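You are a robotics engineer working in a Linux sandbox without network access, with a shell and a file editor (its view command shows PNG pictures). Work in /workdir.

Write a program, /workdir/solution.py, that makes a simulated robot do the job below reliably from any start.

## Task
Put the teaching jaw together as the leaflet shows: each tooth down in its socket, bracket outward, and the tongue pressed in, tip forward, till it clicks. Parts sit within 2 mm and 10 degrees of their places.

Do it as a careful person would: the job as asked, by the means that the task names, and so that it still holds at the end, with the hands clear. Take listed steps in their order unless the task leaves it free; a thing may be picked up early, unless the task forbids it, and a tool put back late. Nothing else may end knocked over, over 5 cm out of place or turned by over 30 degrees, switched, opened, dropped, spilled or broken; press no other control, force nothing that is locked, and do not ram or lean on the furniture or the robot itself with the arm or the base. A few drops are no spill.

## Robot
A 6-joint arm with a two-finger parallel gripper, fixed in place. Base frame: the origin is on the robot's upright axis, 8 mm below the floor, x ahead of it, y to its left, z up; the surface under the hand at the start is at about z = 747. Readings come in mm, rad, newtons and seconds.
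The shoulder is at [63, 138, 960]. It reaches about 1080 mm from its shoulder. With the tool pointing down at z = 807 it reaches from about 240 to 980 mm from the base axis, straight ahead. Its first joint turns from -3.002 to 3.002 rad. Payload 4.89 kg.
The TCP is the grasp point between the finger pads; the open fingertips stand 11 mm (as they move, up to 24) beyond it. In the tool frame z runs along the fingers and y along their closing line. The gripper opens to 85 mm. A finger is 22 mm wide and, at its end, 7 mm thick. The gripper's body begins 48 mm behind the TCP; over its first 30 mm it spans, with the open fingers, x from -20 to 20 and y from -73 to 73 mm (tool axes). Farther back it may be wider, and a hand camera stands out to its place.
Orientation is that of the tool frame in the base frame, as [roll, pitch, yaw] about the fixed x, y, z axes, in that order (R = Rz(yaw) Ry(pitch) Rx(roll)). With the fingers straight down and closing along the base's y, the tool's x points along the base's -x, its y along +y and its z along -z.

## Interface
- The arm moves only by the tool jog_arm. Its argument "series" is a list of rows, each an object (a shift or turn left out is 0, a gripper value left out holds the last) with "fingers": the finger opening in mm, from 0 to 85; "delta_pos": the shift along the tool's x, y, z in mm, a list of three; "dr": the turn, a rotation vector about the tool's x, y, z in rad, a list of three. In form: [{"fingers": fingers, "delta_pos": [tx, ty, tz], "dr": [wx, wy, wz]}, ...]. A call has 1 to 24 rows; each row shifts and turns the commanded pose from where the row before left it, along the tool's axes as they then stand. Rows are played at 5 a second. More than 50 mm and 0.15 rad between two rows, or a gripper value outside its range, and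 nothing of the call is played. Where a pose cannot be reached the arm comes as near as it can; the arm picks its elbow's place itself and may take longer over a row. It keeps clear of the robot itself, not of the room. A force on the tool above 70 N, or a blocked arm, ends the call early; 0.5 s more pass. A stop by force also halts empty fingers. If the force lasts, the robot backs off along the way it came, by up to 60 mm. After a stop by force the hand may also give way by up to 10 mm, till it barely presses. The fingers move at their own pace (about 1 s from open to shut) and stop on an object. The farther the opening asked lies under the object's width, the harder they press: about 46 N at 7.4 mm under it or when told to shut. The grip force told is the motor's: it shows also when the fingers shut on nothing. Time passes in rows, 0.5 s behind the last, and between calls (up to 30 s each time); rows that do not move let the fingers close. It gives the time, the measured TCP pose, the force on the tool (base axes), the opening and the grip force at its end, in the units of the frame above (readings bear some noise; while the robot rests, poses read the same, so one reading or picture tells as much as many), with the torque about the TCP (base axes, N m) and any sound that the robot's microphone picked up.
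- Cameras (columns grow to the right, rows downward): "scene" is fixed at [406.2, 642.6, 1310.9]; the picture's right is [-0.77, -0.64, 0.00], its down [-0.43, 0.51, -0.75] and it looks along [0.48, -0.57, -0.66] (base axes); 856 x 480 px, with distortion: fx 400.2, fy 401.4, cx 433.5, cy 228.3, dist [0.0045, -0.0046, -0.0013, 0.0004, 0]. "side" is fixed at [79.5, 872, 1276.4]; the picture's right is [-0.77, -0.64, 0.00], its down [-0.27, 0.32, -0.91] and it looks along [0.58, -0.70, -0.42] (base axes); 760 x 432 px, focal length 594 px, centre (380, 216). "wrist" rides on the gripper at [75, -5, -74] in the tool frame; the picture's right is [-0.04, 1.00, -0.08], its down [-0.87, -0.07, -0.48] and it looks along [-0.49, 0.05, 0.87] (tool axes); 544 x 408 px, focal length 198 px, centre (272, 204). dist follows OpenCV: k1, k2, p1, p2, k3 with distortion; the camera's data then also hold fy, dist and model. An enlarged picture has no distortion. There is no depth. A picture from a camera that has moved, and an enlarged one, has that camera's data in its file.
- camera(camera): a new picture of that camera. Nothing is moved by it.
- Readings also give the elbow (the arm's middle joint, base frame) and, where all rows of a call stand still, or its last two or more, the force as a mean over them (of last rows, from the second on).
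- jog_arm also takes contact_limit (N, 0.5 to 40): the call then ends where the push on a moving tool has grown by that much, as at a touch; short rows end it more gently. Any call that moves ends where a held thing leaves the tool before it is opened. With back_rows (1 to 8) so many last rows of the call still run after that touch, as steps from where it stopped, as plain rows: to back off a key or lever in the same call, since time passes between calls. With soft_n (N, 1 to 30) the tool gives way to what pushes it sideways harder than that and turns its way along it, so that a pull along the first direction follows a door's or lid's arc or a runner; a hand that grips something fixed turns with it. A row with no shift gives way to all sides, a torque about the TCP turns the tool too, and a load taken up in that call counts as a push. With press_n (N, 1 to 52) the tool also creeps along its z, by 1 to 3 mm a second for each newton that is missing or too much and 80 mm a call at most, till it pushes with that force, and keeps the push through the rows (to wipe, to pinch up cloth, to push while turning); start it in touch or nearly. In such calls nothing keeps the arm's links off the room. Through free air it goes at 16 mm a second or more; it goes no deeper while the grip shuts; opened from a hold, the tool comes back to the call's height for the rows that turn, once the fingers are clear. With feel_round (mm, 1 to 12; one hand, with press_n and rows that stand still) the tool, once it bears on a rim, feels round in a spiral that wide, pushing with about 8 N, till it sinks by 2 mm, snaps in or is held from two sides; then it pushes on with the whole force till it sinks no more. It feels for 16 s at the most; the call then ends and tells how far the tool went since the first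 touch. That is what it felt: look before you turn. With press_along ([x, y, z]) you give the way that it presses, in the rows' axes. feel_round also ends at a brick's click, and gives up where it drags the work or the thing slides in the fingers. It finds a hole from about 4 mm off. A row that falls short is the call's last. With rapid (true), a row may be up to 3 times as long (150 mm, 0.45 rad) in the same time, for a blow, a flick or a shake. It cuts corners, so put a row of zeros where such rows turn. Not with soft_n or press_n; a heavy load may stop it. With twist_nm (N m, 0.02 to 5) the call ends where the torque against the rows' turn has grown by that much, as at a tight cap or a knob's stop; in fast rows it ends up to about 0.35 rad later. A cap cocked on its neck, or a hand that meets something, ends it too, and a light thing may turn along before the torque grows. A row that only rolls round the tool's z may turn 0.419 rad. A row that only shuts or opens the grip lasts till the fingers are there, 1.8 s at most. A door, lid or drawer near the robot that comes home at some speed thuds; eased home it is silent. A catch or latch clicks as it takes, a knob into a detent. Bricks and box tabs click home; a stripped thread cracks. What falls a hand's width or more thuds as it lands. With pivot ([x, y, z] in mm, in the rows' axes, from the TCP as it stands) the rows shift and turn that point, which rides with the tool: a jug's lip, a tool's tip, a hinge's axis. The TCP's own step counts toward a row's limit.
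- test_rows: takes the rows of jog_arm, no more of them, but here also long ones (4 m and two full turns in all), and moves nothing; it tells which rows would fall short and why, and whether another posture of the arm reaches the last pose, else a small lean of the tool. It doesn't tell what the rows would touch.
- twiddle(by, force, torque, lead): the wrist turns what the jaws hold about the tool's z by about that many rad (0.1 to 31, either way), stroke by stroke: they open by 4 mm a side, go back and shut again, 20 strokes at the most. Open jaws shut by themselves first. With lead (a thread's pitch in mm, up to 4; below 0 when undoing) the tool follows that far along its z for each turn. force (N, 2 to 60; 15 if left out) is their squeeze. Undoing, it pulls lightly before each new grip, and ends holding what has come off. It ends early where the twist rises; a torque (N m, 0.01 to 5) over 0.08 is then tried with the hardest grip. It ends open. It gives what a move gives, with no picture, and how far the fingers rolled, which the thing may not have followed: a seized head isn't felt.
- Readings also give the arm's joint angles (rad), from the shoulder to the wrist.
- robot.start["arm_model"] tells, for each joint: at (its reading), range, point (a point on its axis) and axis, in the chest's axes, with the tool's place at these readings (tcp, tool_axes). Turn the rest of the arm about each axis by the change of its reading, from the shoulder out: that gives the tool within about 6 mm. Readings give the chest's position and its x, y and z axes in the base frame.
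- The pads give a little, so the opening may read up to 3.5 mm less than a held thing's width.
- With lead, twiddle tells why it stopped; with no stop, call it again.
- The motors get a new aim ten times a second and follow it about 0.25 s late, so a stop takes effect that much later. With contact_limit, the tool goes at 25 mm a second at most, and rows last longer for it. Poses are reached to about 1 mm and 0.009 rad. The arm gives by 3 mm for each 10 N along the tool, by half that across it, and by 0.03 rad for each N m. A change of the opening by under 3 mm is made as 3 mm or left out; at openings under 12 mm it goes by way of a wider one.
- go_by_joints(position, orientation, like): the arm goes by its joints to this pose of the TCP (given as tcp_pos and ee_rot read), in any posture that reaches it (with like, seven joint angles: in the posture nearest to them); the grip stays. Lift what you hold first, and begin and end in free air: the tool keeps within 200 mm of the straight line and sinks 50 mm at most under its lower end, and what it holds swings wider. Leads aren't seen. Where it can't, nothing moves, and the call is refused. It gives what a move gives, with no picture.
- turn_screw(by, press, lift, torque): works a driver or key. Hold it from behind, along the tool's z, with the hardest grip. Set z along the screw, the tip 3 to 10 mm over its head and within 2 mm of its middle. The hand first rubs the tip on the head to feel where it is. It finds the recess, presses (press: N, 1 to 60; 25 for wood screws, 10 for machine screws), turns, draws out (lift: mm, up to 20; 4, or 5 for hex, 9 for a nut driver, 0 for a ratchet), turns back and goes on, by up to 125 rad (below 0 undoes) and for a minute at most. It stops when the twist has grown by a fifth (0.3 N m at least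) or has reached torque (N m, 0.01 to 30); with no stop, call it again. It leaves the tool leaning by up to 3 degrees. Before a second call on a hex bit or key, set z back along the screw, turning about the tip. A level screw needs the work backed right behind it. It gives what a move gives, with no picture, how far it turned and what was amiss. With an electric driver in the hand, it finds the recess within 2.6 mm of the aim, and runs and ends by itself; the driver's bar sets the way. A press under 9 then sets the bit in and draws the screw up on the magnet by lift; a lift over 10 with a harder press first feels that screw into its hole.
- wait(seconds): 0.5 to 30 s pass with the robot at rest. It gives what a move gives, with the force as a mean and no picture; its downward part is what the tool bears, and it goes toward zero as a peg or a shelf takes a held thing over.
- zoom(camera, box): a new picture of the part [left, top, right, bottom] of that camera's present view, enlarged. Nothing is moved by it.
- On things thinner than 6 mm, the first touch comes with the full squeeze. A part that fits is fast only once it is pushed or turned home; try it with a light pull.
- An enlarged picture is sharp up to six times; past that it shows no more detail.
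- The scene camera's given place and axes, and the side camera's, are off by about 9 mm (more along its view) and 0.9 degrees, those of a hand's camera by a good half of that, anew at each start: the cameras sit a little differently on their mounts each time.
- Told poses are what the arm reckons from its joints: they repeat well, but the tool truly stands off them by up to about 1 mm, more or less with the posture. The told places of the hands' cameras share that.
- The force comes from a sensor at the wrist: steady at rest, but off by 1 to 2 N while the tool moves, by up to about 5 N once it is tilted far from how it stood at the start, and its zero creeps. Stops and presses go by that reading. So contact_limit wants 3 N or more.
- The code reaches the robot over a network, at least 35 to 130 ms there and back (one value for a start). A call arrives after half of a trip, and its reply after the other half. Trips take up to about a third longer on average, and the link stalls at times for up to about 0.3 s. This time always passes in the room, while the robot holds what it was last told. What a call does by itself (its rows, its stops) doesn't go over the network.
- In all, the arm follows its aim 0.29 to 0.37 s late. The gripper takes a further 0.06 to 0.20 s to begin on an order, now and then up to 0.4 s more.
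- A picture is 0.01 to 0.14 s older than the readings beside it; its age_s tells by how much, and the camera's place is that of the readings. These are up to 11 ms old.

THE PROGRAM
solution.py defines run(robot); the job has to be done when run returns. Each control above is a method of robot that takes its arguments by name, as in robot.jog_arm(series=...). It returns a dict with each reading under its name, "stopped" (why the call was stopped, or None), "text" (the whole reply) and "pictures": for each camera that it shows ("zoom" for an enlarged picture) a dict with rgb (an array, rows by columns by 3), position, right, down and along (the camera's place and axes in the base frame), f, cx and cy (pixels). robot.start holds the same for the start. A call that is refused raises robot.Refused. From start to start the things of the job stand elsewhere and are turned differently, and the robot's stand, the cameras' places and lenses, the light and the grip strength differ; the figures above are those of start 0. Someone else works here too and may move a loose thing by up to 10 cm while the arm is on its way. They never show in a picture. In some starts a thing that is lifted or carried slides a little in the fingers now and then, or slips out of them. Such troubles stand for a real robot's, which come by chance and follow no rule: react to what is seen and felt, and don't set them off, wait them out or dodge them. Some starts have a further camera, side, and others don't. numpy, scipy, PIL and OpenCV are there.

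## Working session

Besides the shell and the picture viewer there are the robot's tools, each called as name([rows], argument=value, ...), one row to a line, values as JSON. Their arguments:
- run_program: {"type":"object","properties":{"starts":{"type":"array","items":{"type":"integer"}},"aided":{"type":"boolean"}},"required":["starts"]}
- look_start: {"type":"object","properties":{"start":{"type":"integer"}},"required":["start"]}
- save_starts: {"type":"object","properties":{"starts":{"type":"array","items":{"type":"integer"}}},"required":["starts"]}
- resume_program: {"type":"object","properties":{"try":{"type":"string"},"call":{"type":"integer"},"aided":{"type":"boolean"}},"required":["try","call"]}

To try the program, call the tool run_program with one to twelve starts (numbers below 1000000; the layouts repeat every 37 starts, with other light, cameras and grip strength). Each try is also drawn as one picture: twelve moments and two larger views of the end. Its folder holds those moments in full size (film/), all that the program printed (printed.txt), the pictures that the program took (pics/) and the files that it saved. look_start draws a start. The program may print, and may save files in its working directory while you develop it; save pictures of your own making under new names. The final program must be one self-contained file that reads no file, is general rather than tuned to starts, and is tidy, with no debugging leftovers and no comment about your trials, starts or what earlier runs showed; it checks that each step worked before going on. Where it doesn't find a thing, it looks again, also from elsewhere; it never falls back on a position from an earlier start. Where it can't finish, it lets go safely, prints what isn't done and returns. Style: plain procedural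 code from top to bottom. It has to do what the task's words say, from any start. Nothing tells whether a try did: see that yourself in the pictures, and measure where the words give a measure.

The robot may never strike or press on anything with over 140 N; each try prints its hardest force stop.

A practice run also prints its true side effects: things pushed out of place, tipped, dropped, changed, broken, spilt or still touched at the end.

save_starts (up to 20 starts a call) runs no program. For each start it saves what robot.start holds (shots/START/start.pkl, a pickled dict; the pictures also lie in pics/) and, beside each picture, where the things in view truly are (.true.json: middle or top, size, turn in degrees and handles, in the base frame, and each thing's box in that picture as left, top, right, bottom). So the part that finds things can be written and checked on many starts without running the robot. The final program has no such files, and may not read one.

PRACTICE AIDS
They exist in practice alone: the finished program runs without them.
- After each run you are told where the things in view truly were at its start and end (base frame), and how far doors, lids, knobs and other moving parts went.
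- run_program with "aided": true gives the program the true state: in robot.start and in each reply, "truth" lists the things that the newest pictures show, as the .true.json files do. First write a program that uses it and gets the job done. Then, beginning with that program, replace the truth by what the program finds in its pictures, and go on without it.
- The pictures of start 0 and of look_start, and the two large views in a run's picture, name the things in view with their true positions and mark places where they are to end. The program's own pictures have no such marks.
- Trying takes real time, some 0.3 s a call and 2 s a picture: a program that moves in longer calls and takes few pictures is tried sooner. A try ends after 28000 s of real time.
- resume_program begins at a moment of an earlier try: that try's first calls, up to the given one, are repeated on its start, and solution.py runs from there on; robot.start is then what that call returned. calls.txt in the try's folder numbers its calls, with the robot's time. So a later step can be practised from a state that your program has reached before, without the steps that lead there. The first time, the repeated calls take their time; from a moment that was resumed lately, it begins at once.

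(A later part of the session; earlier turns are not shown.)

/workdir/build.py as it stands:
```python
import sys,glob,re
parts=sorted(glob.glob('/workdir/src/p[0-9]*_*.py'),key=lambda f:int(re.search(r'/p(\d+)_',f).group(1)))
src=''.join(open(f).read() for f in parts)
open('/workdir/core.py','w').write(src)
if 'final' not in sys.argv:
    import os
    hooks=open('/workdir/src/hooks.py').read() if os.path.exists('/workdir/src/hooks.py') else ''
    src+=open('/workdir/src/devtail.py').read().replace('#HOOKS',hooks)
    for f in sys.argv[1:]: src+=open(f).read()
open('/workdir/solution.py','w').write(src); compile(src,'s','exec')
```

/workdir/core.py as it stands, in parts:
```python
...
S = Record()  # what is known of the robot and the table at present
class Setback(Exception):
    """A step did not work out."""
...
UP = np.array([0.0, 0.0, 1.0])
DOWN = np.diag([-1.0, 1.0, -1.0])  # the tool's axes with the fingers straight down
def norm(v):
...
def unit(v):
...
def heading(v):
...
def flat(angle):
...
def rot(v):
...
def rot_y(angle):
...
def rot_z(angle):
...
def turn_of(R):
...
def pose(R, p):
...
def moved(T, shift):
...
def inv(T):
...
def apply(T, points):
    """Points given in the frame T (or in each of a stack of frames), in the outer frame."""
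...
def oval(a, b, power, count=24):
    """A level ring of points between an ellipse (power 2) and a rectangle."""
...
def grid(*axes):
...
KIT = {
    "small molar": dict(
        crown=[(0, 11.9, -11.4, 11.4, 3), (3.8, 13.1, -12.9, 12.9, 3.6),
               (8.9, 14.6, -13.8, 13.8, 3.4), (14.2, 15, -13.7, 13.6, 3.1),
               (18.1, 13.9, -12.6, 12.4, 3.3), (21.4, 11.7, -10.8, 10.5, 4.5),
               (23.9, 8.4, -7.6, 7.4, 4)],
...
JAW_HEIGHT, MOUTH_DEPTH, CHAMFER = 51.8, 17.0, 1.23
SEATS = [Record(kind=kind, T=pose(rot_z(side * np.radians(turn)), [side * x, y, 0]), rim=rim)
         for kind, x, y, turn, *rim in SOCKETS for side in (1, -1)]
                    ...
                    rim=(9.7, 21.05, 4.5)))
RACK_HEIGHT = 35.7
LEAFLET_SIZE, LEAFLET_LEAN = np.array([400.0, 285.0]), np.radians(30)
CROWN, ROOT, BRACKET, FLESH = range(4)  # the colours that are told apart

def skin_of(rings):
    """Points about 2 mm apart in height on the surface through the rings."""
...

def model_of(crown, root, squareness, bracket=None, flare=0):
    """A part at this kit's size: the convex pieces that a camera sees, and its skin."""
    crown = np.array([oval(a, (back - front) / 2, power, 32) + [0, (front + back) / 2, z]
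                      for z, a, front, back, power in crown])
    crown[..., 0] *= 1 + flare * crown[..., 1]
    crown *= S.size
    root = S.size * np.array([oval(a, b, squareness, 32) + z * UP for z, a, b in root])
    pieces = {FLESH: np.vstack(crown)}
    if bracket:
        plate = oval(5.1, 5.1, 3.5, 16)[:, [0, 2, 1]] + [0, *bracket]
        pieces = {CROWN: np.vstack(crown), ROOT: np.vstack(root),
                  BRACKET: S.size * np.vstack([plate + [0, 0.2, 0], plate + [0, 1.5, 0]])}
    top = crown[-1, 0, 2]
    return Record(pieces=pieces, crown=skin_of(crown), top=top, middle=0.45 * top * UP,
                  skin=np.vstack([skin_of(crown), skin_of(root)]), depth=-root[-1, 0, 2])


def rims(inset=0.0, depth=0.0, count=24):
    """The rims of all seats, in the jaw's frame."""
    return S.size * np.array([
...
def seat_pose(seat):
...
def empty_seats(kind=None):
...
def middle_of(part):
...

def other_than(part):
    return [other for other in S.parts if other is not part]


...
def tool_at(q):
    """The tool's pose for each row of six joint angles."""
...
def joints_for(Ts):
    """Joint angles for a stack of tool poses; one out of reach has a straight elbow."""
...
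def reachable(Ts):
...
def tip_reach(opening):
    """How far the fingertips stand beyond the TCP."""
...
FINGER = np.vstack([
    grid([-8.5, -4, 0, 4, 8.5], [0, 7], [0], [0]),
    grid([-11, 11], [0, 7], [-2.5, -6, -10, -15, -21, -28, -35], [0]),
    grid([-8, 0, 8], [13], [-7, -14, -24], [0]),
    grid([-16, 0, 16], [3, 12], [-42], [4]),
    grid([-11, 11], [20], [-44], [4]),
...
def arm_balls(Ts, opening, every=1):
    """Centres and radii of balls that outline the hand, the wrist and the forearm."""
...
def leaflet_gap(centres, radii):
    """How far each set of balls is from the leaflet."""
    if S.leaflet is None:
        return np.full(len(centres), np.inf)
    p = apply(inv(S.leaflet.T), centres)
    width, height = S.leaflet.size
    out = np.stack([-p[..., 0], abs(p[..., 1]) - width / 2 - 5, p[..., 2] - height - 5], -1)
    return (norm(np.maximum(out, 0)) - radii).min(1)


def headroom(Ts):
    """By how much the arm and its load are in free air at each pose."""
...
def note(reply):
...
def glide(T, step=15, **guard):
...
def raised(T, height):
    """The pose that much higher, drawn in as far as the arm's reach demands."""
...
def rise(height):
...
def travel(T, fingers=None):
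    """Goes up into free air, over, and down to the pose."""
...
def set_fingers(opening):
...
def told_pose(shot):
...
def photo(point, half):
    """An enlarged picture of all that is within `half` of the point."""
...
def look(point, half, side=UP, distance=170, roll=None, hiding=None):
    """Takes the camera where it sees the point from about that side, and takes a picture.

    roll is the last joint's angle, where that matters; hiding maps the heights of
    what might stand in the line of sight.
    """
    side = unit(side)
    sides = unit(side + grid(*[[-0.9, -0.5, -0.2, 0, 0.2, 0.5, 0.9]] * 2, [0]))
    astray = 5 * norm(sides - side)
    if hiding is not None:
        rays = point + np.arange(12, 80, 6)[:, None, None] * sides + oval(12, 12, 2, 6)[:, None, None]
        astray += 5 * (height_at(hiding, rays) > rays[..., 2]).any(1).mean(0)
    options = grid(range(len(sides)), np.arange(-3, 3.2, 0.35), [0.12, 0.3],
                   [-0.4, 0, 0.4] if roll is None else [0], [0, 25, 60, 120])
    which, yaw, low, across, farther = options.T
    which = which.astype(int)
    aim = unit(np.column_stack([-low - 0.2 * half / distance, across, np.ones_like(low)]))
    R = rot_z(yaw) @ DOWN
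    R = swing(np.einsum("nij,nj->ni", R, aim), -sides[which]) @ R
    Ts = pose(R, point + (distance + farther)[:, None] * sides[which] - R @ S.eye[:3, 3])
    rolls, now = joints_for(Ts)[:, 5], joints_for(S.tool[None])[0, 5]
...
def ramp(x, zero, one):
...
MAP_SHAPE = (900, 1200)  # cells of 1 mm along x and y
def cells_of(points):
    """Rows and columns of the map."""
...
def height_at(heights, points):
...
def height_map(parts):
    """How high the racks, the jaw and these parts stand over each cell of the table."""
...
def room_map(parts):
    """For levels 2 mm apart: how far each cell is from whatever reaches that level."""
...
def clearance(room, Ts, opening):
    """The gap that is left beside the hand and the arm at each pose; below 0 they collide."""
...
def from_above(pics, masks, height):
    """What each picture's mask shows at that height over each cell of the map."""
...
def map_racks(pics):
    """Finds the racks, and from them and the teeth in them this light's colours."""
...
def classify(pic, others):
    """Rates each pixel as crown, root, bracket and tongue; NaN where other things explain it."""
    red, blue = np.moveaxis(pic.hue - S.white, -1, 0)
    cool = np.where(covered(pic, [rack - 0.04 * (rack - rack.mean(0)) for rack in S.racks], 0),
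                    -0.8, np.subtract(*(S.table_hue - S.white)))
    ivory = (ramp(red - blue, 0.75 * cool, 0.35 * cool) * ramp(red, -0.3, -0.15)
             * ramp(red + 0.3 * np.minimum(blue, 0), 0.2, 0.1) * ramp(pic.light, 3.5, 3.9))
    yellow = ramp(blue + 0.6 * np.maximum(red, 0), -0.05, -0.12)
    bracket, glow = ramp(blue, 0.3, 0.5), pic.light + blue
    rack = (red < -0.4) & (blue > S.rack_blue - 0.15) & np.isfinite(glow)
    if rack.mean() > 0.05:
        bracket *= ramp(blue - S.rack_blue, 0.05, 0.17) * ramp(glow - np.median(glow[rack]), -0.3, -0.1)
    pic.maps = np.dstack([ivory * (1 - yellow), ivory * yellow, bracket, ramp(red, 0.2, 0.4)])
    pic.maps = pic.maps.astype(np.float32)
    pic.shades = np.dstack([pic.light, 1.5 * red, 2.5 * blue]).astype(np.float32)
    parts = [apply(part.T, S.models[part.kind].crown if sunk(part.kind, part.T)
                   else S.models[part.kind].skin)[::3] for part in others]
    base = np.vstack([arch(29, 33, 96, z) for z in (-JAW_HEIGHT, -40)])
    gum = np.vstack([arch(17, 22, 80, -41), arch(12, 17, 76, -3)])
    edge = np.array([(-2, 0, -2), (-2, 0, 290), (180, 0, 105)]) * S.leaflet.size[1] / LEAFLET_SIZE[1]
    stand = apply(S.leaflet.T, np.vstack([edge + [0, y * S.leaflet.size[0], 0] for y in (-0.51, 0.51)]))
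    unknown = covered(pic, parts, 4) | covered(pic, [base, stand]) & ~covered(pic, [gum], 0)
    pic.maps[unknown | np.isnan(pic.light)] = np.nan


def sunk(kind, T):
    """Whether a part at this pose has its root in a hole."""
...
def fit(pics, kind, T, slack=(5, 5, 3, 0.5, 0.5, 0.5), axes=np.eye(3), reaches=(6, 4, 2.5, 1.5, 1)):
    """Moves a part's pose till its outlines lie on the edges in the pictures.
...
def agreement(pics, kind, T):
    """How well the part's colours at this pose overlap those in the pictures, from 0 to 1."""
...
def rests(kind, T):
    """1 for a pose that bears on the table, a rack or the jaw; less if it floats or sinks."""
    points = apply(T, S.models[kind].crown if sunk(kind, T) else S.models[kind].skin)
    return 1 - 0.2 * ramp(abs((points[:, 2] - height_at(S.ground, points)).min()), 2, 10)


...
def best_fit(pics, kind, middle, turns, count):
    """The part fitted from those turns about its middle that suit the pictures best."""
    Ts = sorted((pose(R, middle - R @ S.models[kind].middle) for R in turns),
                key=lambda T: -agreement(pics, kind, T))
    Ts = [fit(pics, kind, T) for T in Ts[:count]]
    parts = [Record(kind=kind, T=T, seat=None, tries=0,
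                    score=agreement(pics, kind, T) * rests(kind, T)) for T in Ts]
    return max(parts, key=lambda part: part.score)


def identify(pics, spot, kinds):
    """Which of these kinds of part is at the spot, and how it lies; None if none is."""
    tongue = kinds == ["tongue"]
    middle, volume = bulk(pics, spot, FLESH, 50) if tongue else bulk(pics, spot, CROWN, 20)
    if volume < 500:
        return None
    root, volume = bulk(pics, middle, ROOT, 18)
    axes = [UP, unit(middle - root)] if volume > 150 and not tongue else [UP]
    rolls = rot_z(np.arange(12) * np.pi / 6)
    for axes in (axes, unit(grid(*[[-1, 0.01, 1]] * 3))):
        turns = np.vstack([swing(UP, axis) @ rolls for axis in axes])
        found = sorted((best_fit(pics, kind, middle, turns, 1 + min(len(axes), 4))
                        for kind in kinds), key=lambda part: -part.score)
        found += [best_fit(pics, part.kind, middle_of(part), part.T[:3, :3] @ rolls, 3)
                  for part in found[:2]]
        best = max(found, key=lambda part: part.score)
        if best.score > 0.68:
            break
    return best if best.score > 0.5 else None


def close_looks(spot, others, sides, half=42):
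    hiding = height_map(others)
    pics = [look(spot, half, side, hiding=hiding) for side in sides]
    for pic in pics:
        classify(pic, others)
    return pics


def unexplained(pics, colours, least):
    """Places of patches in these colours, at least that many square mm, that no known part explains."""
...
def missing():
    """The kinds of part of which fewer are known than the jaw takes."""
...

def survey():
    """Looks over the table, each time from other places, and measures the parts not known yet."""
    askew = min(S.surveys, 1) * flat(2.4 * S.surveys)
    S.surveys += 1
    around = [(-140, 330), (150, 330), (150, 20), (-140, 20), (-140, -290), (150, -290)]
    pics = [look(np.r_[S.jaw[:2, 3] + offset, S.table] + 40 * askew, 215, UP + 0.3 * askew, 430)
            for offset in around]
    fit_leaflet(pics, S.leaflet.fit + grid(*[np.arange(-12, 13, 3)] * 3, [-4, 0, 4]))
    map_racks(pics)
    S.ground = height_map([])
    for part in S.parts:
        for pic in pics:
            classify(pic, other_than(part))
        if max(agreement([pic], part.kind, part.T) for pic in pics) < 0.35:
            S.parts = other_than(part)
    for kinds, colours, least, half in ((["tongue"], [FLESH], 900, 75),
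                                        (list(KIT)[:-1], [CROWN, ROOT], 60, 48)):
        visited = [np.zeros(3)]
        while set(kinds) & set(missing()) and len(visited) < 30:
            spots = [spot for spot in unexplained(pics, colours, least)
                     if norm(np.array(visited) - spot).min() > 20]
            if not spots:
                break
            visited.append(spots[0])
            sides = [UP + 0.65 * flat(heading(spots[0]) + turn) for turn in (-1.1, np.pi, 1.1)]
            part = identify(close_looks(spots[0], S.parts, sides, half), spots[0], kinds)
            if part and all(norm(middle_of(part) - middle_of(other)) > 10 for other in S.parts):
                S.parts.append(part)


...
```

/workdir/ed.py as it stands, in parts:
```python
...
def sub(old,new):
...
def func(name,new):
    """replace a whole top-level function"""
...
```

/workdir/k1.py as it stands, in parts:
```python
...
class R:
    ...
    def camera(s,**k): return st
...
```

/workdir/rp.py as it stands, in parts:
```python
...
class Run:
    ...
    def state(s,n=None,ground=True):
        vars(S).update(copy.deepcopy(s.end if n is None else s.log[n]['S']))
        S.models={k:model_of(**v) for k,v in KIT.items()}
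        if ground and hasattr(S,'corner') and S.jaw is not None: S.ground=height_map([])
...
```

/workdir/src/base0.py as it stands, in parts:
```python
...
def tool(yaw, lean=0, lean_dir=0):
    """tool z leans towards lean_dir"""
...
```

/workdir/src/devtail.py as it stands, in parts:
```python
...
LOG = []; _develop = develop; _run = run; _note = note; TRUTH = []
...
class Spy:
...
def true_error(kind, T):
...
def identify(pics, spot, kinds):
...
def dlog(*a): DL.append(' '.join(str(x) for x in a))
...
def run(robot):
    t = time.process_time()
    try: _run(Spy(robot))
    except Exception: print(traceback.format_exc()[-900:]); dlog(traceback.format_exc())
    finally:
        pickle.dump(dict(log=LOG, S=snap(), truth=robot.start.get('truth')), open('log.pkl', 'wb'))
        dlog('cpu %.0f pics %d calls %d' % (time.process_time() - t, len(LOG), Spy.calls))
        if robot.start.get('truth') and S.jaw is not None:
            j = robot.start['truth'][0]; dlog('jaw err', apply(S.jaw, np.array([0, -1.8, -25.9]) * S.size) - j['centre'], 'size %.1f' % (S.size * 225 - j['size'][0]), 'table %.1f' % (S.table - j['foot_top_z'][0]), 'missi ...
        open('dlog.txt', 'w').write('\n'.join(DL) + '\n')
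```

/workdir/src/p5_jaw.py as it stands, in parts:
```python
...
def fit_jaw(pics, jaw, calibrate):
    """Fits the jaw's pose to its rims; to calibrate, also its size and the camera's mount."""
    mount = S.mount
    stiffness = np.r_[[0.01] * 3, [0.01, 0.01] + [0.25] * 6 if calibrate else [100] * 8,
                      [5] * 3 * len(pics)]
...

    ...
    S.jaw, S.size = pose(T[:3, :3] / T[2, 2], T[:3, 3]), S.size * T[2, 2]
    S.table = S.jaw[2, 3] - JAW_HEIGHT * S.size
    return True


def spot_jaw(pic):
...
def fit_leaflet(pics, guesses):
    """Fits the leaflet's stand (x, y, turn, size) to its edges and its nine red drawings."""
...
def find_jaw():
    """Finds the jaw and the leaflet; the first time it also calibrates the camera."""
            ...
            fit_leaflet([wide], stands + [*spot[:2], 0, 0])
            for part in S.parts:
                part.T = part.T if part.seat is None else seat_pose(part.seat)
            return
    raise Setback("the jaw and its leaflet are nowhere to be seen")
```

View /workdir/tmp/a.png

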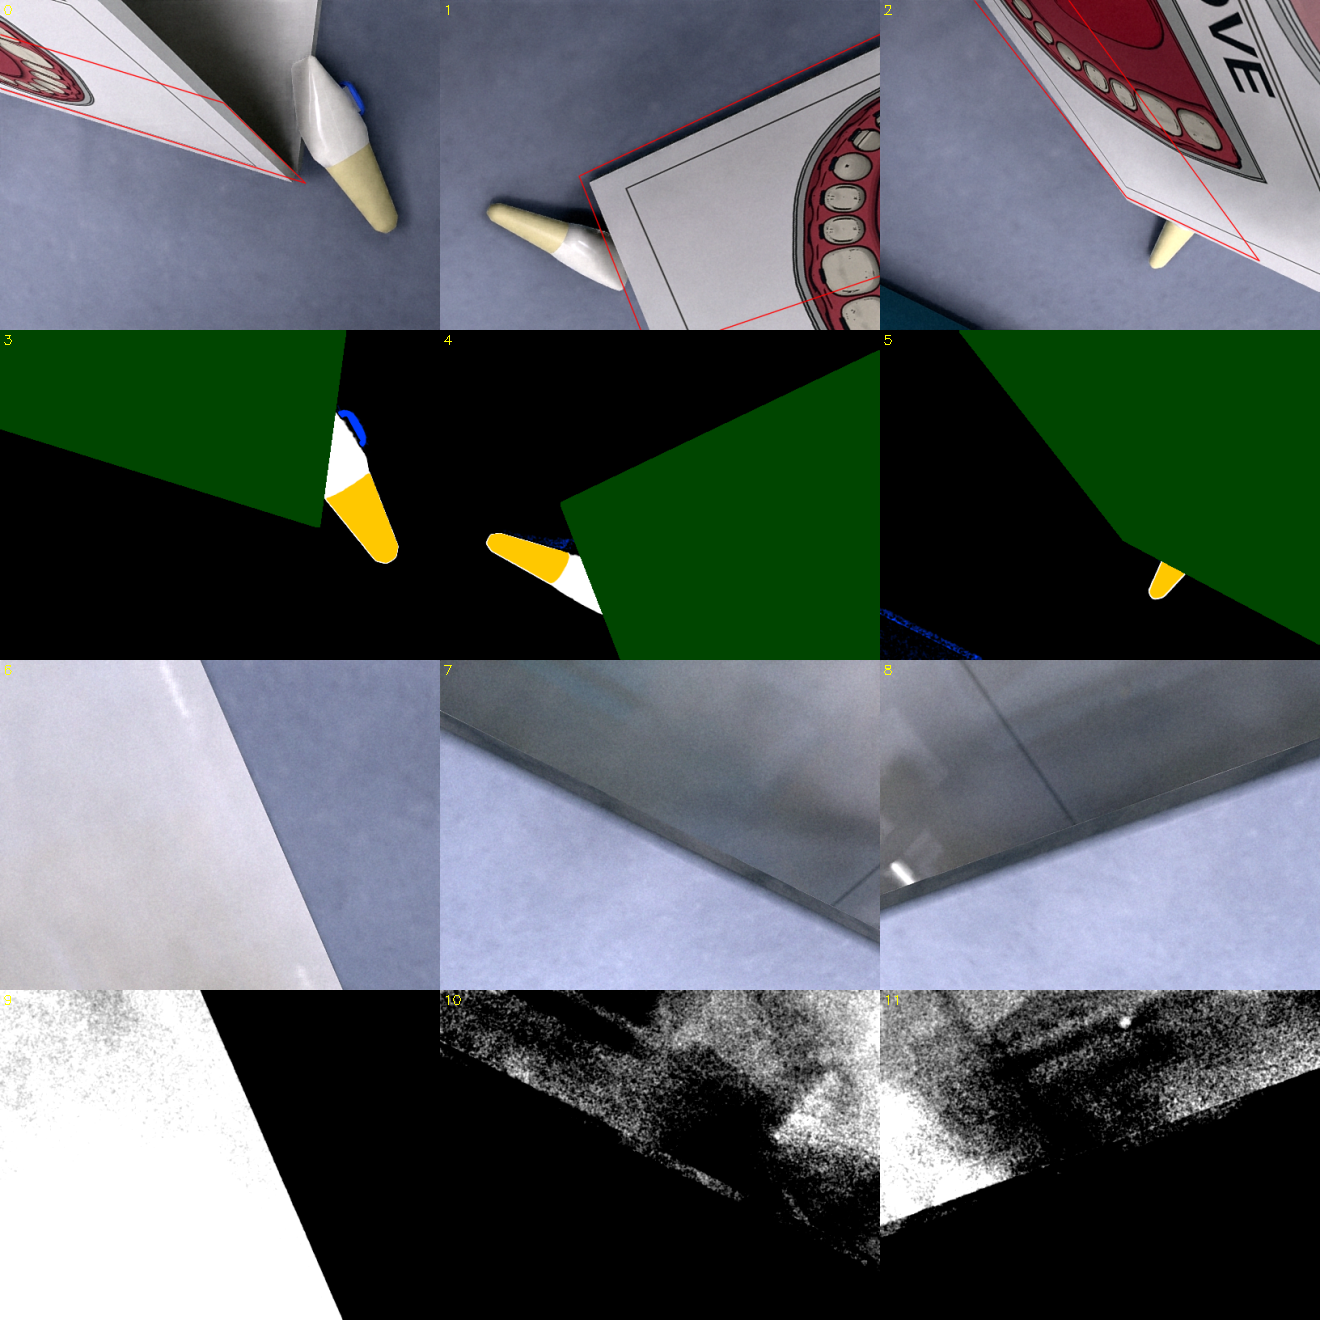

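```bash
cd /workdir && python3 - <<'E'
from ed import *
sub("""        return np.full(len(centres), np.inf)""","""        return np.full(centres.shape[:-2], np.inf)""")
sub("return (norm(np.maximum(out, 0)) - radii).min(1)","return (norm(np.maximum(out, 0)) - radii).min(-1)")
sub("""        rays = point + np.arange(12, 80, 6)[:, None, None] * sides + oval(12, 12, 2, 6)[:, None, None]
        astray += 5 * (height_at(hiding, rays) > rays[..., 2]).any(1).mean(0)
""","""        rays = np.arange(12, 150, 6)[:, None, None] * sides
        rays = rays + (point + oval(12, 12, 2, 6))[:, None, None]
        hit = (height_at(hiding, rays) > rays[..., 2]) | (leaflet_gap(rays[..., None, :], 3) < 0)
        astray += 5 * (hit.any(1) + 2 * hit.mean(1)).mean(0)
        astray += 4 * ramp(norm(sides - unit((S.tool @ S.eye)[:3, 3] - point)), 0.45, 0)
""")
sub("""    roll is the last joint's angle, where that matters; hiding maps the heights of
    what might stand in the line of sight.
""","""    roll is the last joint's angle, where that matters. With hiding, a map of heights,
    it seeks a free line of sight other than the present one.
""")
func('model_of','''
def model_of(crown, root, squareness, bracket=None, flare=0):
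    """A part at this kit's size: the convex pieces that a camera sees, and its skin."""
    count = 32 if bracket else 64
    crown = np.array([oval(a, (back - front) / 2, power, count) + [0, (front + back) / 2, z]
                      for z, a, front, back, power in crown])
    crown[..., 0] *= 1 + flare * crown[..., 1]
    crown *= S.size
    root = S.size * np.array([oval(a, b, squareness, 32) + z * UP for z, a, b in root])
    pieces, upper = {FLESH: np.vstack(crown)}, skin_of(crown)
    if bracket:
        plate = oval(5.1, 5.1, 3.5, 16)[:, [0, 2, 1]] + [0, *bracket]
        pieces = {CROWN: np.vstack(crown), ROOT: np.vstack(root),
                  BRACKET: S.size * np.vstack([plate + [0, 0.2, 0], plate + [0, 1.5, 0]])}
        upper = np.vstack([upper, pieces[BRACKET]])
    top = crown[-1, 0, 2]
    return Record(pieces=pieces, crown=upper, skin=np.vstack([upper, skin_of(root)]), top=top,
                  middle=0.45 * top * UP, depth=-root[-1, 0, 2], view=45 if bracket else 72)
''')
sub("Record(kind=kind, T=T, seat=None, tries=0,\n                    score","Record(kind=kind, T=T, seat=None,\n                    score")
sub("return best if best.score > 0.5 else None","return best if best.score > max(0.66 - 0.04 * S.surveys, 0.5) else None")
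sub("""def close_looks(spot, others, sides, half=42):""","""def close_looks(spot, others, sides, half):""")
func('missing','''
def lack(kind):
    """How many more parts of this kind the jaw takes than are known."""
    return sum(seat.kind == kind for seat in SEATS) - sum(part.kind == kind for part in S.parts)


def measure(spot, kinds):
    """Takes a close look round the spot and notes the part that is there."""
    sides = [UP + 0.65 * flat(heading(spot) + turn + 0.5 * np.sin(2.4 * (S.surveys - 1)))
             for turn in (-1.1, np.pi, 1.1)]
    part = identify(close_looks(spot, S.parts, sides, S.models[kinds[0]].view + 3), spot, kinds)
    if part and all(norm(middle_of(part) - middle_of(other)) > 10 for other in S.parts):
        S.parts.append(part)
        if lack(part.kind) < 0:
            S.parts = other_than(min(loose(part.kind), key=lambda other: other.score))
''')
func('survey','''
def survey():
    """Looks over the table, each time from other places, and measures the parts not known yet."""
    askew = min(S.surveys, 1) * flat(2.4 * S.surveys)
    S.surveys += 1
    around = [(-140, 330), (150, 330), (150, 20), (-140, 20), (-140, -290), (150, -290)]
    pics = [look(np.r_[S.jaw[:2, 3] + offset, S.table] + 40 * askew, 215, UP + 0.3 * askew, 430)
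            for offset in around]
    fit_leaflet(pics, S.leaflet.fit + grid(*[np.arange(-12, 13, 3)] * 3, [-4, 0, 4]))
    map_racks(pics)
    S.ground = height_map([])
    for part in loose():
        for pic in pics:
            classify(pic, other_than(part))
        if max(agreement([pic], part.kind, part.T) for pic in pics) < 0.35:
            S.parts = other_than(part)
    for kinds, colours, least in ((["tongue"], [FLESH], 900), (list(KIT)[:-1], [CROWN, ROOT], 60)):
        visited = [np.zeros(3)]
        while any(map(lack, kinds)) and len(visited) < 30:
            spots = [spot for spot in unexplained(pics, colours, least)
                     if norm(np.array(visited) - spot).min() > 20]
            if not spots:
                break
            visited.append(spots[0])
            measure(spots[0], kinds)
''')
sub('''def other_than(part):''','''def loose(kind=None):
    return [part for part in S.parts if part.seat is None and kind in (None, part.kind)]


def bare_skin(kind, T):
    """The points of a part's skin that are not down in a hole."""
    return apply(T, S.models[kind].crown if sunk(kind, T) else S.models[kind].skin)


def other_than(part):''')
sub('''    parts = [apply(part.T, S.models[part.kind].crown if sunk(part.kind, part.T)
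                   else S.models[part.kind].skin)[::3] for part in others]
''','''    parts = [bare_skin(part.kind, part.T)[::3] for part in others]
''')
sub('''    points = apply(T, S.models[kind].crown if sunk(kind, T) else S.models[kind].skin)
    return 1 -''','''    points = bare_skin(kind, T)
    return 1 -''')
E
cat > src/p8_plan.py <<'E'
# ---------------------------------------------------------------- planning

REGRASP_COST = 8.0


def pinch(points):
    """The width, its middle and a cost for each set of points, given from the fingertips."""
    beyond = np.maximum(abs(points[..., 0]) - 11, abs(points[..., 2] + 18) - 18)
    sides = np.array([points[..., 1], -points[..., 1]])
    inner, held, outer = (np.where(beyond < margin, sides, -99) for margin in (-3.5, -0.5, 2.5))
    ends = held.max(-1)
    width = ends.sum(0)
    touch = np.exp((held - ends[..., None]).clip(-9, 0) / 0.4)
    spots = np.einsum("snp,npk->snk", touch / touch.sum(-1, keepdims=True), points[..., ::2])
    skew = norm(spots[0] - spots[1]) / np.maximum(width, 1)
    wedge, brink = (outer.max(-1).sum(0) - width) / 6, (width - inner.max(-1).sum(0)) / 6
    holds = (skew < 0.45) & (wedge < 0.4) & (width > 9) & (width < 76)
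    cost = 20 * skew ** 2 + 10 * wedge + 6 * np.minimum(brink, 0.6)
    return width, (ends[0] - ends[1]) / 2, np.where(holds, cost, np.inf)


def grasps(part):
    """Tool poses with a level closing line that hold the part, its widths there, and costs."""
    skin = bare_skin(part.kind, part.T)
    foot = np.r_[middle_of(part)[:2], apply(part.T, S.models[part.kind].crown)[:, 2].min()]
    upright = abs(part.T[2, 2]) > 0.7
    along = heading(part.T[:, 1 if upright or part.kind == "tongue" else 2])
    pitch, lift, aside = grid(np.linspace(-1.14, 1.14, 13), [1.3, 2.5, 5, 8, 12, 16],
                              [-22, -14, -7, -3, 0, 3, 7, 14, 22]).T
    found = []
    for yaw in along + np.arange(18) * np.pi / 18:
        R = rot_z(yaw) @ rot_y(pitch) @ DOWN
        tips = (foot + np.outer(aside - 7 * np.sin(pitch), flat(yaw))
                + np.outer(lift + 9.7 * abs(np.sin(pitch)), UP))
        width, middle, cost = pinch((skin - tips[:, None]) @ R)
        x, y, z = abs(R[0, :, 1] @ part.T[:3, :3])
        cost += 3 * np.arccos(min(max(x, y), 1)) + 0.5 * x + 1.5 * pitch ** 2 + 0.06 * abs(aside)
        Ts = pose(R, tips + middle[:, None] * R[..., 1] - tip_reach(width - 3)[:, None] * R[..., 2])
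        for flip in (np.eye(4), np.diag([-1, -1, 1, 1])):
            good = np.isfinite(cost) & reachable(moved(Ts @ flip, 40 * UP))
            found.append((Ts[good] @ flip, width[good], cost[good]))
    return map(np.concatenate, zip(*found))


def tightness(gap):
    return np.where(gap < 0, np.inf, np.interp(gap, [0, 1, 2, 5], [12, 3, 1, 0]))


def insertions(kind, in_hand, width, room):
    """Where a part may be let go over its seats (seat, height), and the costs for each hold."""
    heights = [0] if kind == "tongue" else S.size * np.array([5, 9, 13, 17, 21])
    options = [(seat, height) for seat in empty_seats(kind) for height in heights]
    costs = []
    for seat, height in options:
        Ts = moved(seat_pose(seat), height * UP) @ inv(in_hand)
        gap = np.minimum(clearance(room, Ts, width - 1), clearance(room, Ts, width + 6))
        gap[~reachable(moved(Ts, (40 - height) * UP))] = -1
        costs.append(tightness(gap) + 5 * (1 + Ts[:, 2, 2]) + (height / 12) ** 2)
    return options, np.array(costs)


def best_grasp(part):
    """The grasp that has room at the part and, if it can be, at the part's seat too."""
    room = room_map(S.parts)
    Ts, width, cost = grasps(part)
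    if not len(Ts):
        return None
    spares = np.array([5.5, 8, 14])
    tight = np.array([tightness(clearance(room, Ts, width + spare)) for spare in spares])
    cost += tight.min(0) + 3 * ramp((Ts @ S.eye)[:, 2, 3] - S.table, 70, 30)
    for T in S.failed:
        cost += 4 * ramp(norm(Ts[:, :3, 3] - T[:3, 3]), 12, 0) * (Ts[:, :3, 1] @ T[:3, 1]) ** 8
    order = np.argsort(cost)[:np.isfinite(cost).sum()]
    best = None
    for batch in (order[i:i + 200] for i in range(0, len(order), 200)):
        if best and cost[batch[0]] > best.cost:
            break
        onward = insertions(part.kind, inv(Ts[batch]) @ part.T, width[batch], room)[1].min(0)
        total = cost[batch] + np.minimum(onward, REGRASP_COST * (1 + S.regrasps))
        i = batch[total.argmin()]
        if not best or total.min() < best.cost:
            best = Record(T=Ts[i], width=width[i], cost=total.min(),
                          opening=width[i] + spares[tight[:, i].argmin()])
    return best


def free_place():
    """A place on the bare table near the jaw, well within reach."""
    centre = S.corner + [*np.divide(MAP_SHAPE, 2), 0]
    pic = look(centre - 130 * flat(heading(centre)), 200, UP, 400)
    bare = (norm(cv2.blur(pic.hue, (5, 5)) - S.table_hue) < 0.15) & np.isfinite(pic.light)
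    bare = (from_above([pic], [bare], 0)[0] > 0.5) & (height_map(other_than(S.held)) == 0)
    space = cv2.distanceTransform(bare.astype(np.uint8), cv2.DIST_L2, 5)
    spots = centre + grid(np.arange(-240, 60, 5), np.arange(-250, 251, 5), [0])
    merit = (np.minimum(space[cells_of(spots)], 95) - 0.05 * norm(spots - centre)
             - 0.3 * np.maximum(abs(norm((spots - S.shoulder)[:, :2]) - 570) - 90, 0))
    return spots[merit.argmax()]


def resting_pose(part):
    """A tool pose that sets the held part on the table, ready for a better grasp."""
    spot = free_place()
    yaw, pitch = grid(np.arange(0, 6.2, 0.2), np.linspace(-1.14, 1.14, 25)).T
    Ts = pose(rot_z(yaw) @ rot_y(pitch) @ DOWN, spot)
    skin = apply(Ts @ S.in_hand, S.models[part.kind].skin[::5])
    fingers = arm_balls(Ts, S.opening)[0][:, :len(FINGER), 2].min(1)
    Ts = moved(Ts, spot - np.c_[skin.mean(1)[:, :2], np.minimum(skin[..., 2].min(1), fingers - 1)])
    axis = (Ts @ S.in_hand)[:, :3, 2]
    cost = tightness(clearance(room_map(other_than(part)), Ts, S.opening + 12)) + pitch ** 2
    cost += 3 * ramp((Ts @ S.eye)[:, 2, 3] - S.table, 70, 30)
    if part.kind == "tongue":
        cost += 10 * np.arccos(axis[:, 2].clip(-1, 1))
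    else:
        cost += 10 * abs(axis[:, 2] - 0.14) + 2 * abs(axis @ flat(heading(spot)))
    if not np.isfinite(cost.min()):
        raise Setback("there is no place to lay a part down")
    return Ts[cost.argmin()]


E
cat > src/p9_do.py <<'E'
# ---------------------------------------------------------------- handling the parts

def lower(T, step=4):
    """Goes to the pose, stopping at a touch; tells how much too high the hand ends."""
    glide(T, step, contact_limit=7)
    return S.tool[2, 3] - T[2, 3]


def holding():
    return S.held is not None and S.opening > S.squeeze + 2.5


def let_go():
    S.held = None
    set_fingers(S.opening + 8)
    glide(raised(S.tool, 40), 8)


def glance(part, slack, axes=np.eye(3)):
    """The part's pose by one picture from where the camera is, and how well that suits."""
    pic = photo(middle_of(part), S.models[part.kind].view)
    classify(pic, other_than(part))
    T = fit([pic], part.kind, part.T, slack, axes)
    return T, agreement([pic], part.kind, T)


def offset(kind, T, place):
    """How far a part at T is shifted and turned from a place."""
    middle = S.models[kind].middle
    return apply(T, middle) - apply(place, middle), norm(turn_of(T[:3, :3] @ place[:3, :3].T))


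def pick(part, grasp):
    """Takes the part and lifts it."""
    hover = raised(grasp.T, max(S.table + 110 - grasp.T[2, 3], 45))
    travel(hover, grasp.opening)
    seen, score = glance(part, (2, 2, 0.1, 0.01, 0.01, 0.05))
    shift, turn = offset(part.kind, seen, part.T)
    if score < 0.5 or norm(shift) > 2.5 or turn > 0.15:
        S.parts = other_than(part)
        again = measure(middle_of(part), [part.kind])
        if not again or norm(middle_of(again) - middle_of(part)) > 2:
            return False
        part, shift = again, middle_of(again) - middle_of(part)
        travel(hover, grasp.opening)
    T = moved(grasp.T, shift * [0.5, 0.5, 0])
    S.failed.append(T)
    if lower(moved(T, 35 * UP), 5) > 4 or lower(T) > 2.5:
        raise Setback(f"the hand met something on its way to a {part.kind}")
    S.squeeze = max(grasp.width - 10, 0)
    set_fingers(S.squeeze)
    S.held, S.in_hand = part, inv(grasp.T) @ part.T
    glide(moved(S.tool, 36 * UP), 5)
    if not holding():
        raise Setback(f"the fingers missed a {part.kind}")
    S.failed.pop()
    return True


def check_hold(part):
    """Measures how the part sits in the fingers; tells whether that is much as it was."""
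    ray = unit(middle_of(part) - (S.tool @ S.eye)[:3, 3])
    aslant = unit(np.cross(ray, S.tool[:3, 1]))
    axes = np.column_stack([ray, np.cross(aslant, ray), aslant])
    seen, score = glance(part, (0.15, 1, 3, 0.05, 0.05, 0.02), axes)
    shift, turn = offset(part.kind, seen, part.T)
    if score < 0.35:
        raise Setback(f"a {part.kind} has turned in the fingers")
    part.T, S.in_hand = seen, inv(S.tool) @ seen
    return norm(shift) < 2.5 and turn < 0.12


def check_jaw():
    if not fit_jaw([look(S.jaw[:3, 3], 115, UP, 230)], S.jaw, False):
        find_jaw()
    S.ground = height_map([])


def insert(part):
    """Lowers the held part into a seat of its kind and lets go; gives that seat, or None."""
    reach = S.models[part.kind].depth
    for sidestep in (0, 0, 3.5, -3.5):
        check_jaw()
        room = room_map(other_than(part))
        for _ in range(3):
            options, costs = insertions(part.kind, S.in_hand[None], S.opening + 1.5, room)
            if not np.isfinite(costs.min()):
                return None
            seat, height = options[costs.argmin()]
            travel(raised(seat_pose(seat) @ inv(S.in_hand), 68))
            if check_hold(part):
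                break
        T = seat_pose(seat) @ inv(S.in_hand)
        T = moved(T, sidestep * np.cross(T[:3, 1], UP))
        glide(raised(T, 64))
        if lower(moved(T, (reach + 8) * UP), 5) < 3:
            if height + lower(moved(T, height * UP), 2.5) < reach - 4:
                let_go()
                return seat
        glide(raised(S.tool, 40), 8)
    return None


def lay_down(part):
    """Sets the held part on the table and measures how it has come to rest."""
    T = resting_pose(part)
    travel(raised(T, 85))
    if lower(moved(T, 15 * UP), 5) > 3:
        raise Setback("the hand met something over the table")
    lower(T, 2.5)
    let_go()
    S.parts = other_than(part)
    measure(middle_of(part), [part.kind])


def press(part, force):
    """Pushes on the part's top with shut fingers, up to that force; tells whether it clicked."""
    top = apply(part.T, S.models[part.kind].top * UP)
    yaw, lean = grid(heading(part.T[:, 0]) + np.arange(4) * np.pi / 2, [0, 0.1, 0.2, 0.3]).T
    R = rot(np.outer(lean, np.cross(flat(heading(top)), UP))) @ rot_z(yaw) @ DOWN
    Ts = pose(R, top + 5 * UP - tip_reach(0) * R[..., 2])
    cost = tightness(clearance(room_map(other_than(part)), Ts, 0)) + 10 * lean
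    cost += 0.1 * abs(joints_for(Ts)[:, 5]) + abs(R[..., 0] @ part.T[:3, 0])
    if not np.isfinite(cost.min()):
        return False
    T = Ts[cost.argmin()]
    travel(raised(T, 25), 0)
    S.heard, idle = "", S.force[2]
    if lower(T) < 3:
        lower(moved(T, -16 * UP), 1.5)
    for _ in range(30):
        if "snap" in S.heard or S.force[2] - idle > force or S.tool[2, 3] < T[2, 3] - 15:
            break
        glide(moved(S.tool, -1.5 * UP))
    glide(raised(S.tool, 50), 6)
    return "snap" in S.heard


def inspect(part, seat):
    """Measures a part in or near the seat; tells by how far it misses it."""
    place, model = seat_pose(seat), S.models[part.kind]
    spot, outward = apply(place, model.middle), -place[:3, 1]
    pics = close_looks(spot, other_than(part), [UP + 0.9 * outward, UP - 0.6 * outward], model.view)
    seen = best_fit(pics, part.kind, spot, place[:3, :3] @ rot_z([0, np.pi]), 2)
    shift, turn = offset(part.kind, seen.T, place)
    part.T = seen.T
    return norm(shift) if seen.score > 0.4 and turn < np.radians(10) else np.inf


def settle(part, seat):
    """Checks a part that is in its seat, and presses it home where it needs that."""
    miss = inspect(part, seat)
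    if part.kind == "tongue" and miss < 6:
        S.clicked = press(part, 56) or S.clicked
        miss = inspect(part, seat) if S.clicked else np.inf
    elif TOLERANCE < miss < 12:
        press(part, 12)
        miss = inspect(part, seat)
    if miss > TOLERANCE:
        raise Setback(f"a {part.kind} did not go home")
    part.seat, part.T = seat, seat_pose(seat)


def seat_under(part):
    """The empty seat in which a loose part already stands, if any."""
    for seat in empty_seats(part.kind):
        shift, turn = offset(part.kind, part.T, seat_pose(seat))
        if norm(shift) < 4 and turn < np.radians(10):
            return seat
    return None


def urgency(part):
    """Parts that have fallen on the jaw come first, then those that need room at the seat."""
    return norm(middle_of(part) - S.jaw[:3, 3]) > 110, sunk(part.kind, part.T)


def fill_seat(kind):
    """Brings one part of this kind into its seat, or else a step nearer to that."""
    for part in sorted(loose(kind), key=urgency):
        S.busy, seat = part, seat_under(part)
        if seat is not None and S.tried.count(seat) % 3 < 2:
            S.tried.append(seat)
            return settle(part, seat)
        grasp = best_grasp(part)
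        if grasp is None:
            continue
        if not pick(part, grasp):
            return None
        S.busy = part = S.held
        S.clicked, seat = False, insert(part)
        if seat is None:
            S.regrasps += 1
            return lay_down(part)
        S.regrasps = 0
        S.tried.append(seat)
        return settle(part, seat)
    raise Setback(f"no {kind} is where the hand can take it")


def free_hand():
    """Leaves the hand empty and in free air."""
    try:
        note(S.robot.wait(seconds=1))
        if holding():
            lay_down(S.held)
    except Setback:
        if holding():
            lower(moved(S.tool, (S.table - S.tool[2, 3]) * UP), 5)
            let_go()
    S.held = None
    rise(max(-headroom(S.tool[None])[0], 0) + 10)


E
cat > src/p10_run.py <<'E'
# ---------------------------------------------------------------- the job

def wake(robot):
    """Takes the robot's measures from its first readings."""
    vars(S).update(robot=robot, parts=[], racks=[], held=None, busy=None, heard="", leaflet=None,
                   jaw=None, white=None, surveys=0, regrasps=0, failed=[], tried=[], clicked=False,
                   mount=np.eye(4), shoulder=np.zeros(3), size=0.95, table=742.0)
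    note(robot.start)
    joints = np.delete(robot.start["joint angles"], 2)
    S.shoulder = S.tool[:3, 3] - tool_at(joints[None])[0, :3, 3]
    S.lens = robot.camera(camera="wrist")["pictures"]["wrist"]
    S.eye = inv(S.tool) @ told_pose(S.lens)


def take_stock():
    """Finds the jaw and every part that is not known yet."""
    first = S.jaw is None
    S.parts = other_than(S.busy)
    find_jaw()
    if first:
        S.models = {kind: model_of(**shape) for kind, shape in KIT.items()}
        S.corner = np.r_[S.jaw[:2, 3] - np.divide(MAP_SHAPE, 2), S.table]
    for _ in range(3):
        survey()
        if not any(map(lack, KIT)):
            break


def run(robot):
    wake(robot)
    in_order, setbacks = False, 0
    for _ in range(90):
        to_do = [kind for kind in KIT if empty_seats(kind)]
        if not to_do or setbacks > 16:
            break
        try:
            if not in_order:
                free_hand()
                take_stock()
            fill_seat(to_do[0])
            in_order = True
        except Setback as setback:
            print(f"Looking again, since {setback}.")
            in_order, setbacks = False, setbacks + 1
    try:
        free_hand()
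    except Setback as setback:
        print(f"The hand could not be drawn back: {setback}.")
    left = [SEATS[seat].kind for seat in empty_seats()]
    print("Not in place: " + ", ".join(left) if left else "The jaw is put together.")
E
python3 - <<'E'
import sys; sys.path.insert(0,'/workdir')
from ed import *
sub("""            S.parts = other_than(min(loose(part.kind), key=lambda other: other.score))
""","""            S.parts = other_than(min(loose(part.kind), key=lambda other: other.score))
        return part
    return None
""")
sub("RACK_HEIGHT = 35.7\n","RACK_HEIGHT = 35.7\nTOLERANCE = 1.8  # how far from its place a part may be seen\n")
s=open('/workdir/src/devtail.py').read().replace("'missing', missing()","'lack', [lack(k) for k in KIT]")
open('/workdir/src/devtail.py','w').write(s)
E
cat > src/hooks.py <<'E'
def _wrap(name, after):
    f = globals()[name]
    def g(*a, **k):
        t = time.process_time(); c = Spy.calls; n = len(LOG)
        before = copy.deepcopy(a[0]) if a and isinstance(a[0], Record) and hasattr(a[0], 'kind') else None
        try: r = f(*a, **k)
        except Setback as e:
            dlog('  !', name, 'c%d #%d' % (c, n), str(e)[:150]); raise
        s = after(r, a, before)
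        if s: dlog(name, 'c%d #%d' % (c, n), s, '%.1fs' % (time.process_time() - t))
        return r
    globals()[name] = g
def _deg(x): return int(round(np.degrees(x)))
def _lean(T): return _deg(np.arccos(np.clip(-T[2, 2], -1, 1)))
def _off(kind, T, place):
    s, t = offset(kind, T, place); return '%s %ddeg' % (s, _deg(t))
_wrap('best_grasp', lambda r, a, b: '%s %s tilt %d: ' % (b.kind, middle_of(b), 180 - _lean(b.T)) + ('None' if r is None else 'cost %.1f lean %d w %.1f +%.0f y%s z%s at %s' % (r.cost, _lean(r.T), r.width, r.opening - r.width, (inv(b.T) @ r.T)[:3, 1], (inv(b.T) @ r.T)[:3, 2], apply(inv(b.T) @ r.T, tip_reach(r.width) * UP))))
_wrap('glance', lambda r, a, b: '%s %.2f %s | was %s | now %s | open %.1f' % ('held' if S.held else '', r[1], _off(b.kind, r[0], b.T), true_error(b.kind, b.T), true_error(b.kind, r[0]), S.opening))
_wrap('lower', lambda r, a, b: 'short %.1f F%s' % (r, S.force) if abs(r) > 1 else '')
_wrap('insert', lambda r, a, b: 'seat %s lean %d rel %s' % (r, _lean(S.tool), r is not None and _off(b.kind, a[0].T, seat_pose(r))))
_wrap('inspect', lambda r, a, b: 'miss %.1f score %.2f %s | seen %s | seat %s' % (r, _BF[0].score, _off(b.kind, a[0].T, seat_pose(a[1])), true_error(b.kind, a[0].T), true_error(b.kind, seat_pose(a[1]))))
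_BF = [None]
_wrap('best_fit', lambda r, a, b: _BF.__setitem__(0, r))
_wrap('press', lambda r, a, b: '%s heard%s' % (r, ' '.join(S.heard.split())))
_wrap('lay_down', lambda r, a, b: 'done')
_wrap('pick', lambda r, a, b: '' if r else 'MOVED')
_wrap('settle', lambda r, a, b: '')
_wrap('survey', lambda r, a, b: 'lack %s racks %d' % ([lack(k) for k in KIT], len(S.racks)))
_JW = [None]
def _jaw(r, a, b):
    old, _JW[0] = _JW[0], S.jaw
    if not r: return 'FAILED'
    if old is not None and (norm(S.jaw[:3, 3] - old[:3, 3]) > 0.7 or abs(heading((inv(old) @ S.jaw)[:, 0])) > 0.008): return 'moved %s %.1fdeg' % (S.jaw[:3, 3] - old[:3, 3], np.degrees(heading((inv(old) @ S.jaw)[:, 0])))
_wrap('fit_jaw', _jaw)
E
python3 - <<'E'
import sys; sys.path.insert(0,'/workdir')
from ed import *
sub("""            for part in S.parts:
                part.T = part.T if part.seat is None else seat_pose(part.seat)
            return
""","""            return
""")
sub("""    S.table = S.jaw[2, 3] - JAW_HEIGHT * S.size
    return True""","""    S.table = S.jaw[2, 3] - JAW_HEIGHT * S.size
    for part in S.parts:
        part.T = part.T if part.seat is None else seat_pose(part.seat)
    return True""")
E
python3 build.py && cat > k5.py <<'E'
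from rp import *
for r in sys.argv[1:]:
    R=Run(r); R.state(); S.failed=[]; S.regrasps=0
    S.parts=[p for p in S.parts if p.score>.66]
    for kind in KIT:
        for p in sorted(loose(kind),key=urgency):
            if not empty_seats(kind): continue
            t=time.time(); g=best_grasp(p); t=time.time()-t
            if g is None: print(kind,middle_of(p).round(),'NONE'); p.seat=empty_seats(kind)[0]; p.T=seat_pose(p.seat); continue
            G=inv(p.T)@g.T; o,c=insertions(kind,inv(G)[None],g.width,room_map(other_than(p)))
            print(kind,middle_of(p).round(),'up %.1f cost %.1f lean %d w %.1f +%d'%(p.T[2,2],g.cost,np.degrees(np.arccos(-g.T[2,2])),g.width,g.opening-g.width),G[:3,1].round(1),G[:3,2].round(1),apply(G,tip_reach(g.width)*UP).round(),'seat %d h %d'%o[c.argmin()],'%.1f'%c.min(),'%.1fs'%t)
            p.seat=o[c.argmin()][0]; p.T=seat_pose(p.seat)
E
python3 k5.py 16_12 16_21
```

```text
small molar [748.  37. 786.] up 1.0 cost 0.2 lean 0 w 29.1 +14 [-0.  1.  0.] [ 0.1  0.  -1. ] [ 0. -1.  2.] seat 12 h 4 0.2 1.5s
small molar [762. 424. 786.] up 1.0 cost 0.2 lean 0 w 29.1 +14 [-0. -1. -0.] [-0.  0. -1.] [-0. -1.  2.] seat 13 h 4 0.2 1.1s
large molar [580. 340. 778.] up 1.0 cost 0.2 lean 0 w 32.9 +14 [ 0. -1. -0.] [ 0.  0. -1.] [ 0. -1.  3.] seat 10 h 4 0.2 1.7s
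large molar [760. -49. 786.] up 1.0 cost 1.9 lean 21 w 33.0 +8 [-0. -1. -0.] [ 0.3  0.  -0.9] [-1. -1.  8.] seat 11 h 4 0.4 1.4s
premolar [652. -69. 751.] up 0.2 cost 2.6 lean 54 w 26.2 +14 [-0.1  1.  -0. ] [ 0.4  0.  -0.9] [ 0. -1.  6.] seat 6 h 4 0.7 1.6s
premolar [798.  90. 751.] up 0.2 cost 12.8 lean 0 w 53.2 +14 [ 0.2 -0.2  1. ] [ 1.   0.1 -0.2] [ 6.  2. -1.] seat 7 h 4 inf 1.3s
premolar [819. 442. 787.] up 1.0 cost 1.6 lean 0 w 26.2 +14 [ 0. -1.  0.] [-0. -0. -1.] [-0. -1.  5.] seat 9 h 4 1.0 1.4s
premolar [743. 483. 790.] up 1.0 cost 1.2 lean 0 w 25.9 +14 [-0.  -1.  -0.1] [-0.   0.1 -1. ] [-0. -0.  1.] seat 8 h 4 1.0 1.2s
canine [711. -13. 791.] up 1.0 cost 1.2 lean 0 w 24.0 +14 [0. 1. 0.] [-0.  0. -1.] [-3. -1.  8.] seat 4 h 4 0.2 1.8s
canine [800. 501. 791.] up 1.0 cost 1.1 lean 0 w 24.0 +14 [0. 1. 0.] [-0.  0. -1.] [ 3. -1.  8.] seat 5 h 4 0.2 1.3s
incisor [578. 117. 748.] up 0.1 cost 3.3 lean 54 w 20.2 +14 [0.1 1.  0.2] [ 0.5  0.1 -0.9] [-3.  0.  4.] seat 0 h 4 0.8 1.5s
incisor [588. 405. 748.] up 0.1 cost 4.2 lean 54 w 20.2 +14 [ 0.1  1.  -0. ] [ 0.5 -0.  -0.9] [-3. -1.  8.] seat 1 h 4 0.8 1.5s
incisor [819. 587. 748.] up 0.1 cost 9.6 lean 32 w 20.2 +14 [-0.1 -1.  -0.2] [ 0.9 -0.1  0.4] [ 1. -2. 13.] seat 2 h 4 inf 1.4s
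incisor [796.   1. 789.] up 1.0 cost 3.0 lean 10 w 20.0 +14 [-0.  1.  0.] [-0.2  0.  -1. ] [-1. -1.  7.] seat 3 h 12 2.1 2.1s
tongue [808. -89. 788.] up 1.0 cost 0.9 lean 0 w 54.5 +14 [-1. -0. -0.] [ 0.  0. -1.] [0. 7. 3.] seat 14 h 0 0.0 1.5s
small molar [681.  98. 793.] up 1.0 cost 0.2 lean 0 w 28.4 +13 [ 0.  1. -0.] [ 0. -0. -1.] [ 0. -1.  5.] seat 12 h 4 0.2 1.5s
small molar [704. 496. 793.] up 1.0 cost 0.2 lean 0 w 28.4 +14 [ 0. -1. -0.] [ 0.  0. -1.] [ 0. -1.  2.] seat 13 h 4 0.2 1.2s
large molar [550. 385. 785.] up 1.0 cost 0.2 lean 0 w 32.1 +14 [-0.  1.  0.] [ 0.  0. -1.] [ 0. -1.  3.] seat 10 h 4 0.2 1.8s
large molar [739.  36. 794.] up 1.0 cost 0.6 lean 0 w 32.1 +14 [ 0. -1. -0.] [ 0.  0. -1.] [ 7. -1.  3.] seat 11 h 4 0.2 1.3s
premolar [853. 103. 759.] up 0.2 cost 12.7 lean 0 w 52.1 +14 [0.2 0.2 1. ] [ 1.   0.1 -0.2] [ 6. -1. -1.] seat 6 h 4 inf 1.3s
premolar [622. 185. 759.] up 0.2 cost 8.6 lean 0 w 25.6 +14 [ 0.1 -1.  -0. ] [ 1.   0.1 -0.2] [ 7. -0. 10.] seat 7 h 4 inf 2.0s
premolar [763. 501. 794.] up 1.0 cost 1.1 lean 0 w 24.9 +13 [ 0. -1. -0.] [ 0.  0. -1.] [-0. -1. 12.] seat 8 h 4 0.3 1.4s
premolar [699. 557. 795.] up 1.0 cost 1.3 lean 0 w 24.8 +13 [-0. -1. -0.] [-0.1  0.  -1. ] [ 0. -1. 12.] seat 9 h 8 0.5 1.4s
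canine [680.  37. 798.] up 1.0 cost 1.3 lean 0 w 23.6 +14 [-0.  1. -0.] [-0. -0. -1.] [-3. -1.  8.] seat 4 h 4 0.2 1.6s
canine [757. 562. 799.] up 1.0 cost 1.2 lean 0 w 23.5 +14 [-0.  1.  0.] [ 0.1  0.  -1. ] [ 3. -1.  8.] seat 5 h 4 0.2 1.1s
incisor [556. 204. 756.] up 0.1 cost 3.4 lean 54 w 19.8 +14 [0.1 1.  0.2] [ 0.5  0.1 -0.9] [-3.  0.  4.] seat 0 h 4 0.8 1.4s
incisor [537. 478. 756.] up 0.1 cost 4.4 lean 43 w 19.6 +14 [0.1 0.9 0.3] [ 0.6  0.2 -0.7] [-2.  1.  5.] seat 1 h 8 2.0 1.4s
incisor [763. 653. 756.] up 0.1 cost 8.7 lean 10 w 19.7 +14 [0.1 1.  0.2] [ 1.  -0.1  0.1] [ 4. -2. 13.] seat 2 h 4 inf 1.1s
incisor [739.  97. 795.] up 1.0 cost 2.9 lean 10 w 19.6 +14 [-0. -1. -0.] [-0.2  0.  -1. ] [-1. -1.  7.] seat 3 h 12 2.0 1.8s
tongue [800.  32. 796.] up 1.0 cost 1.0 lean 0 w 53.2 +14 [-1. -0. -0.] [ 0.  0. -1.] [0. 7. 5.] seat 14 h 0 0.0 1.6s
```

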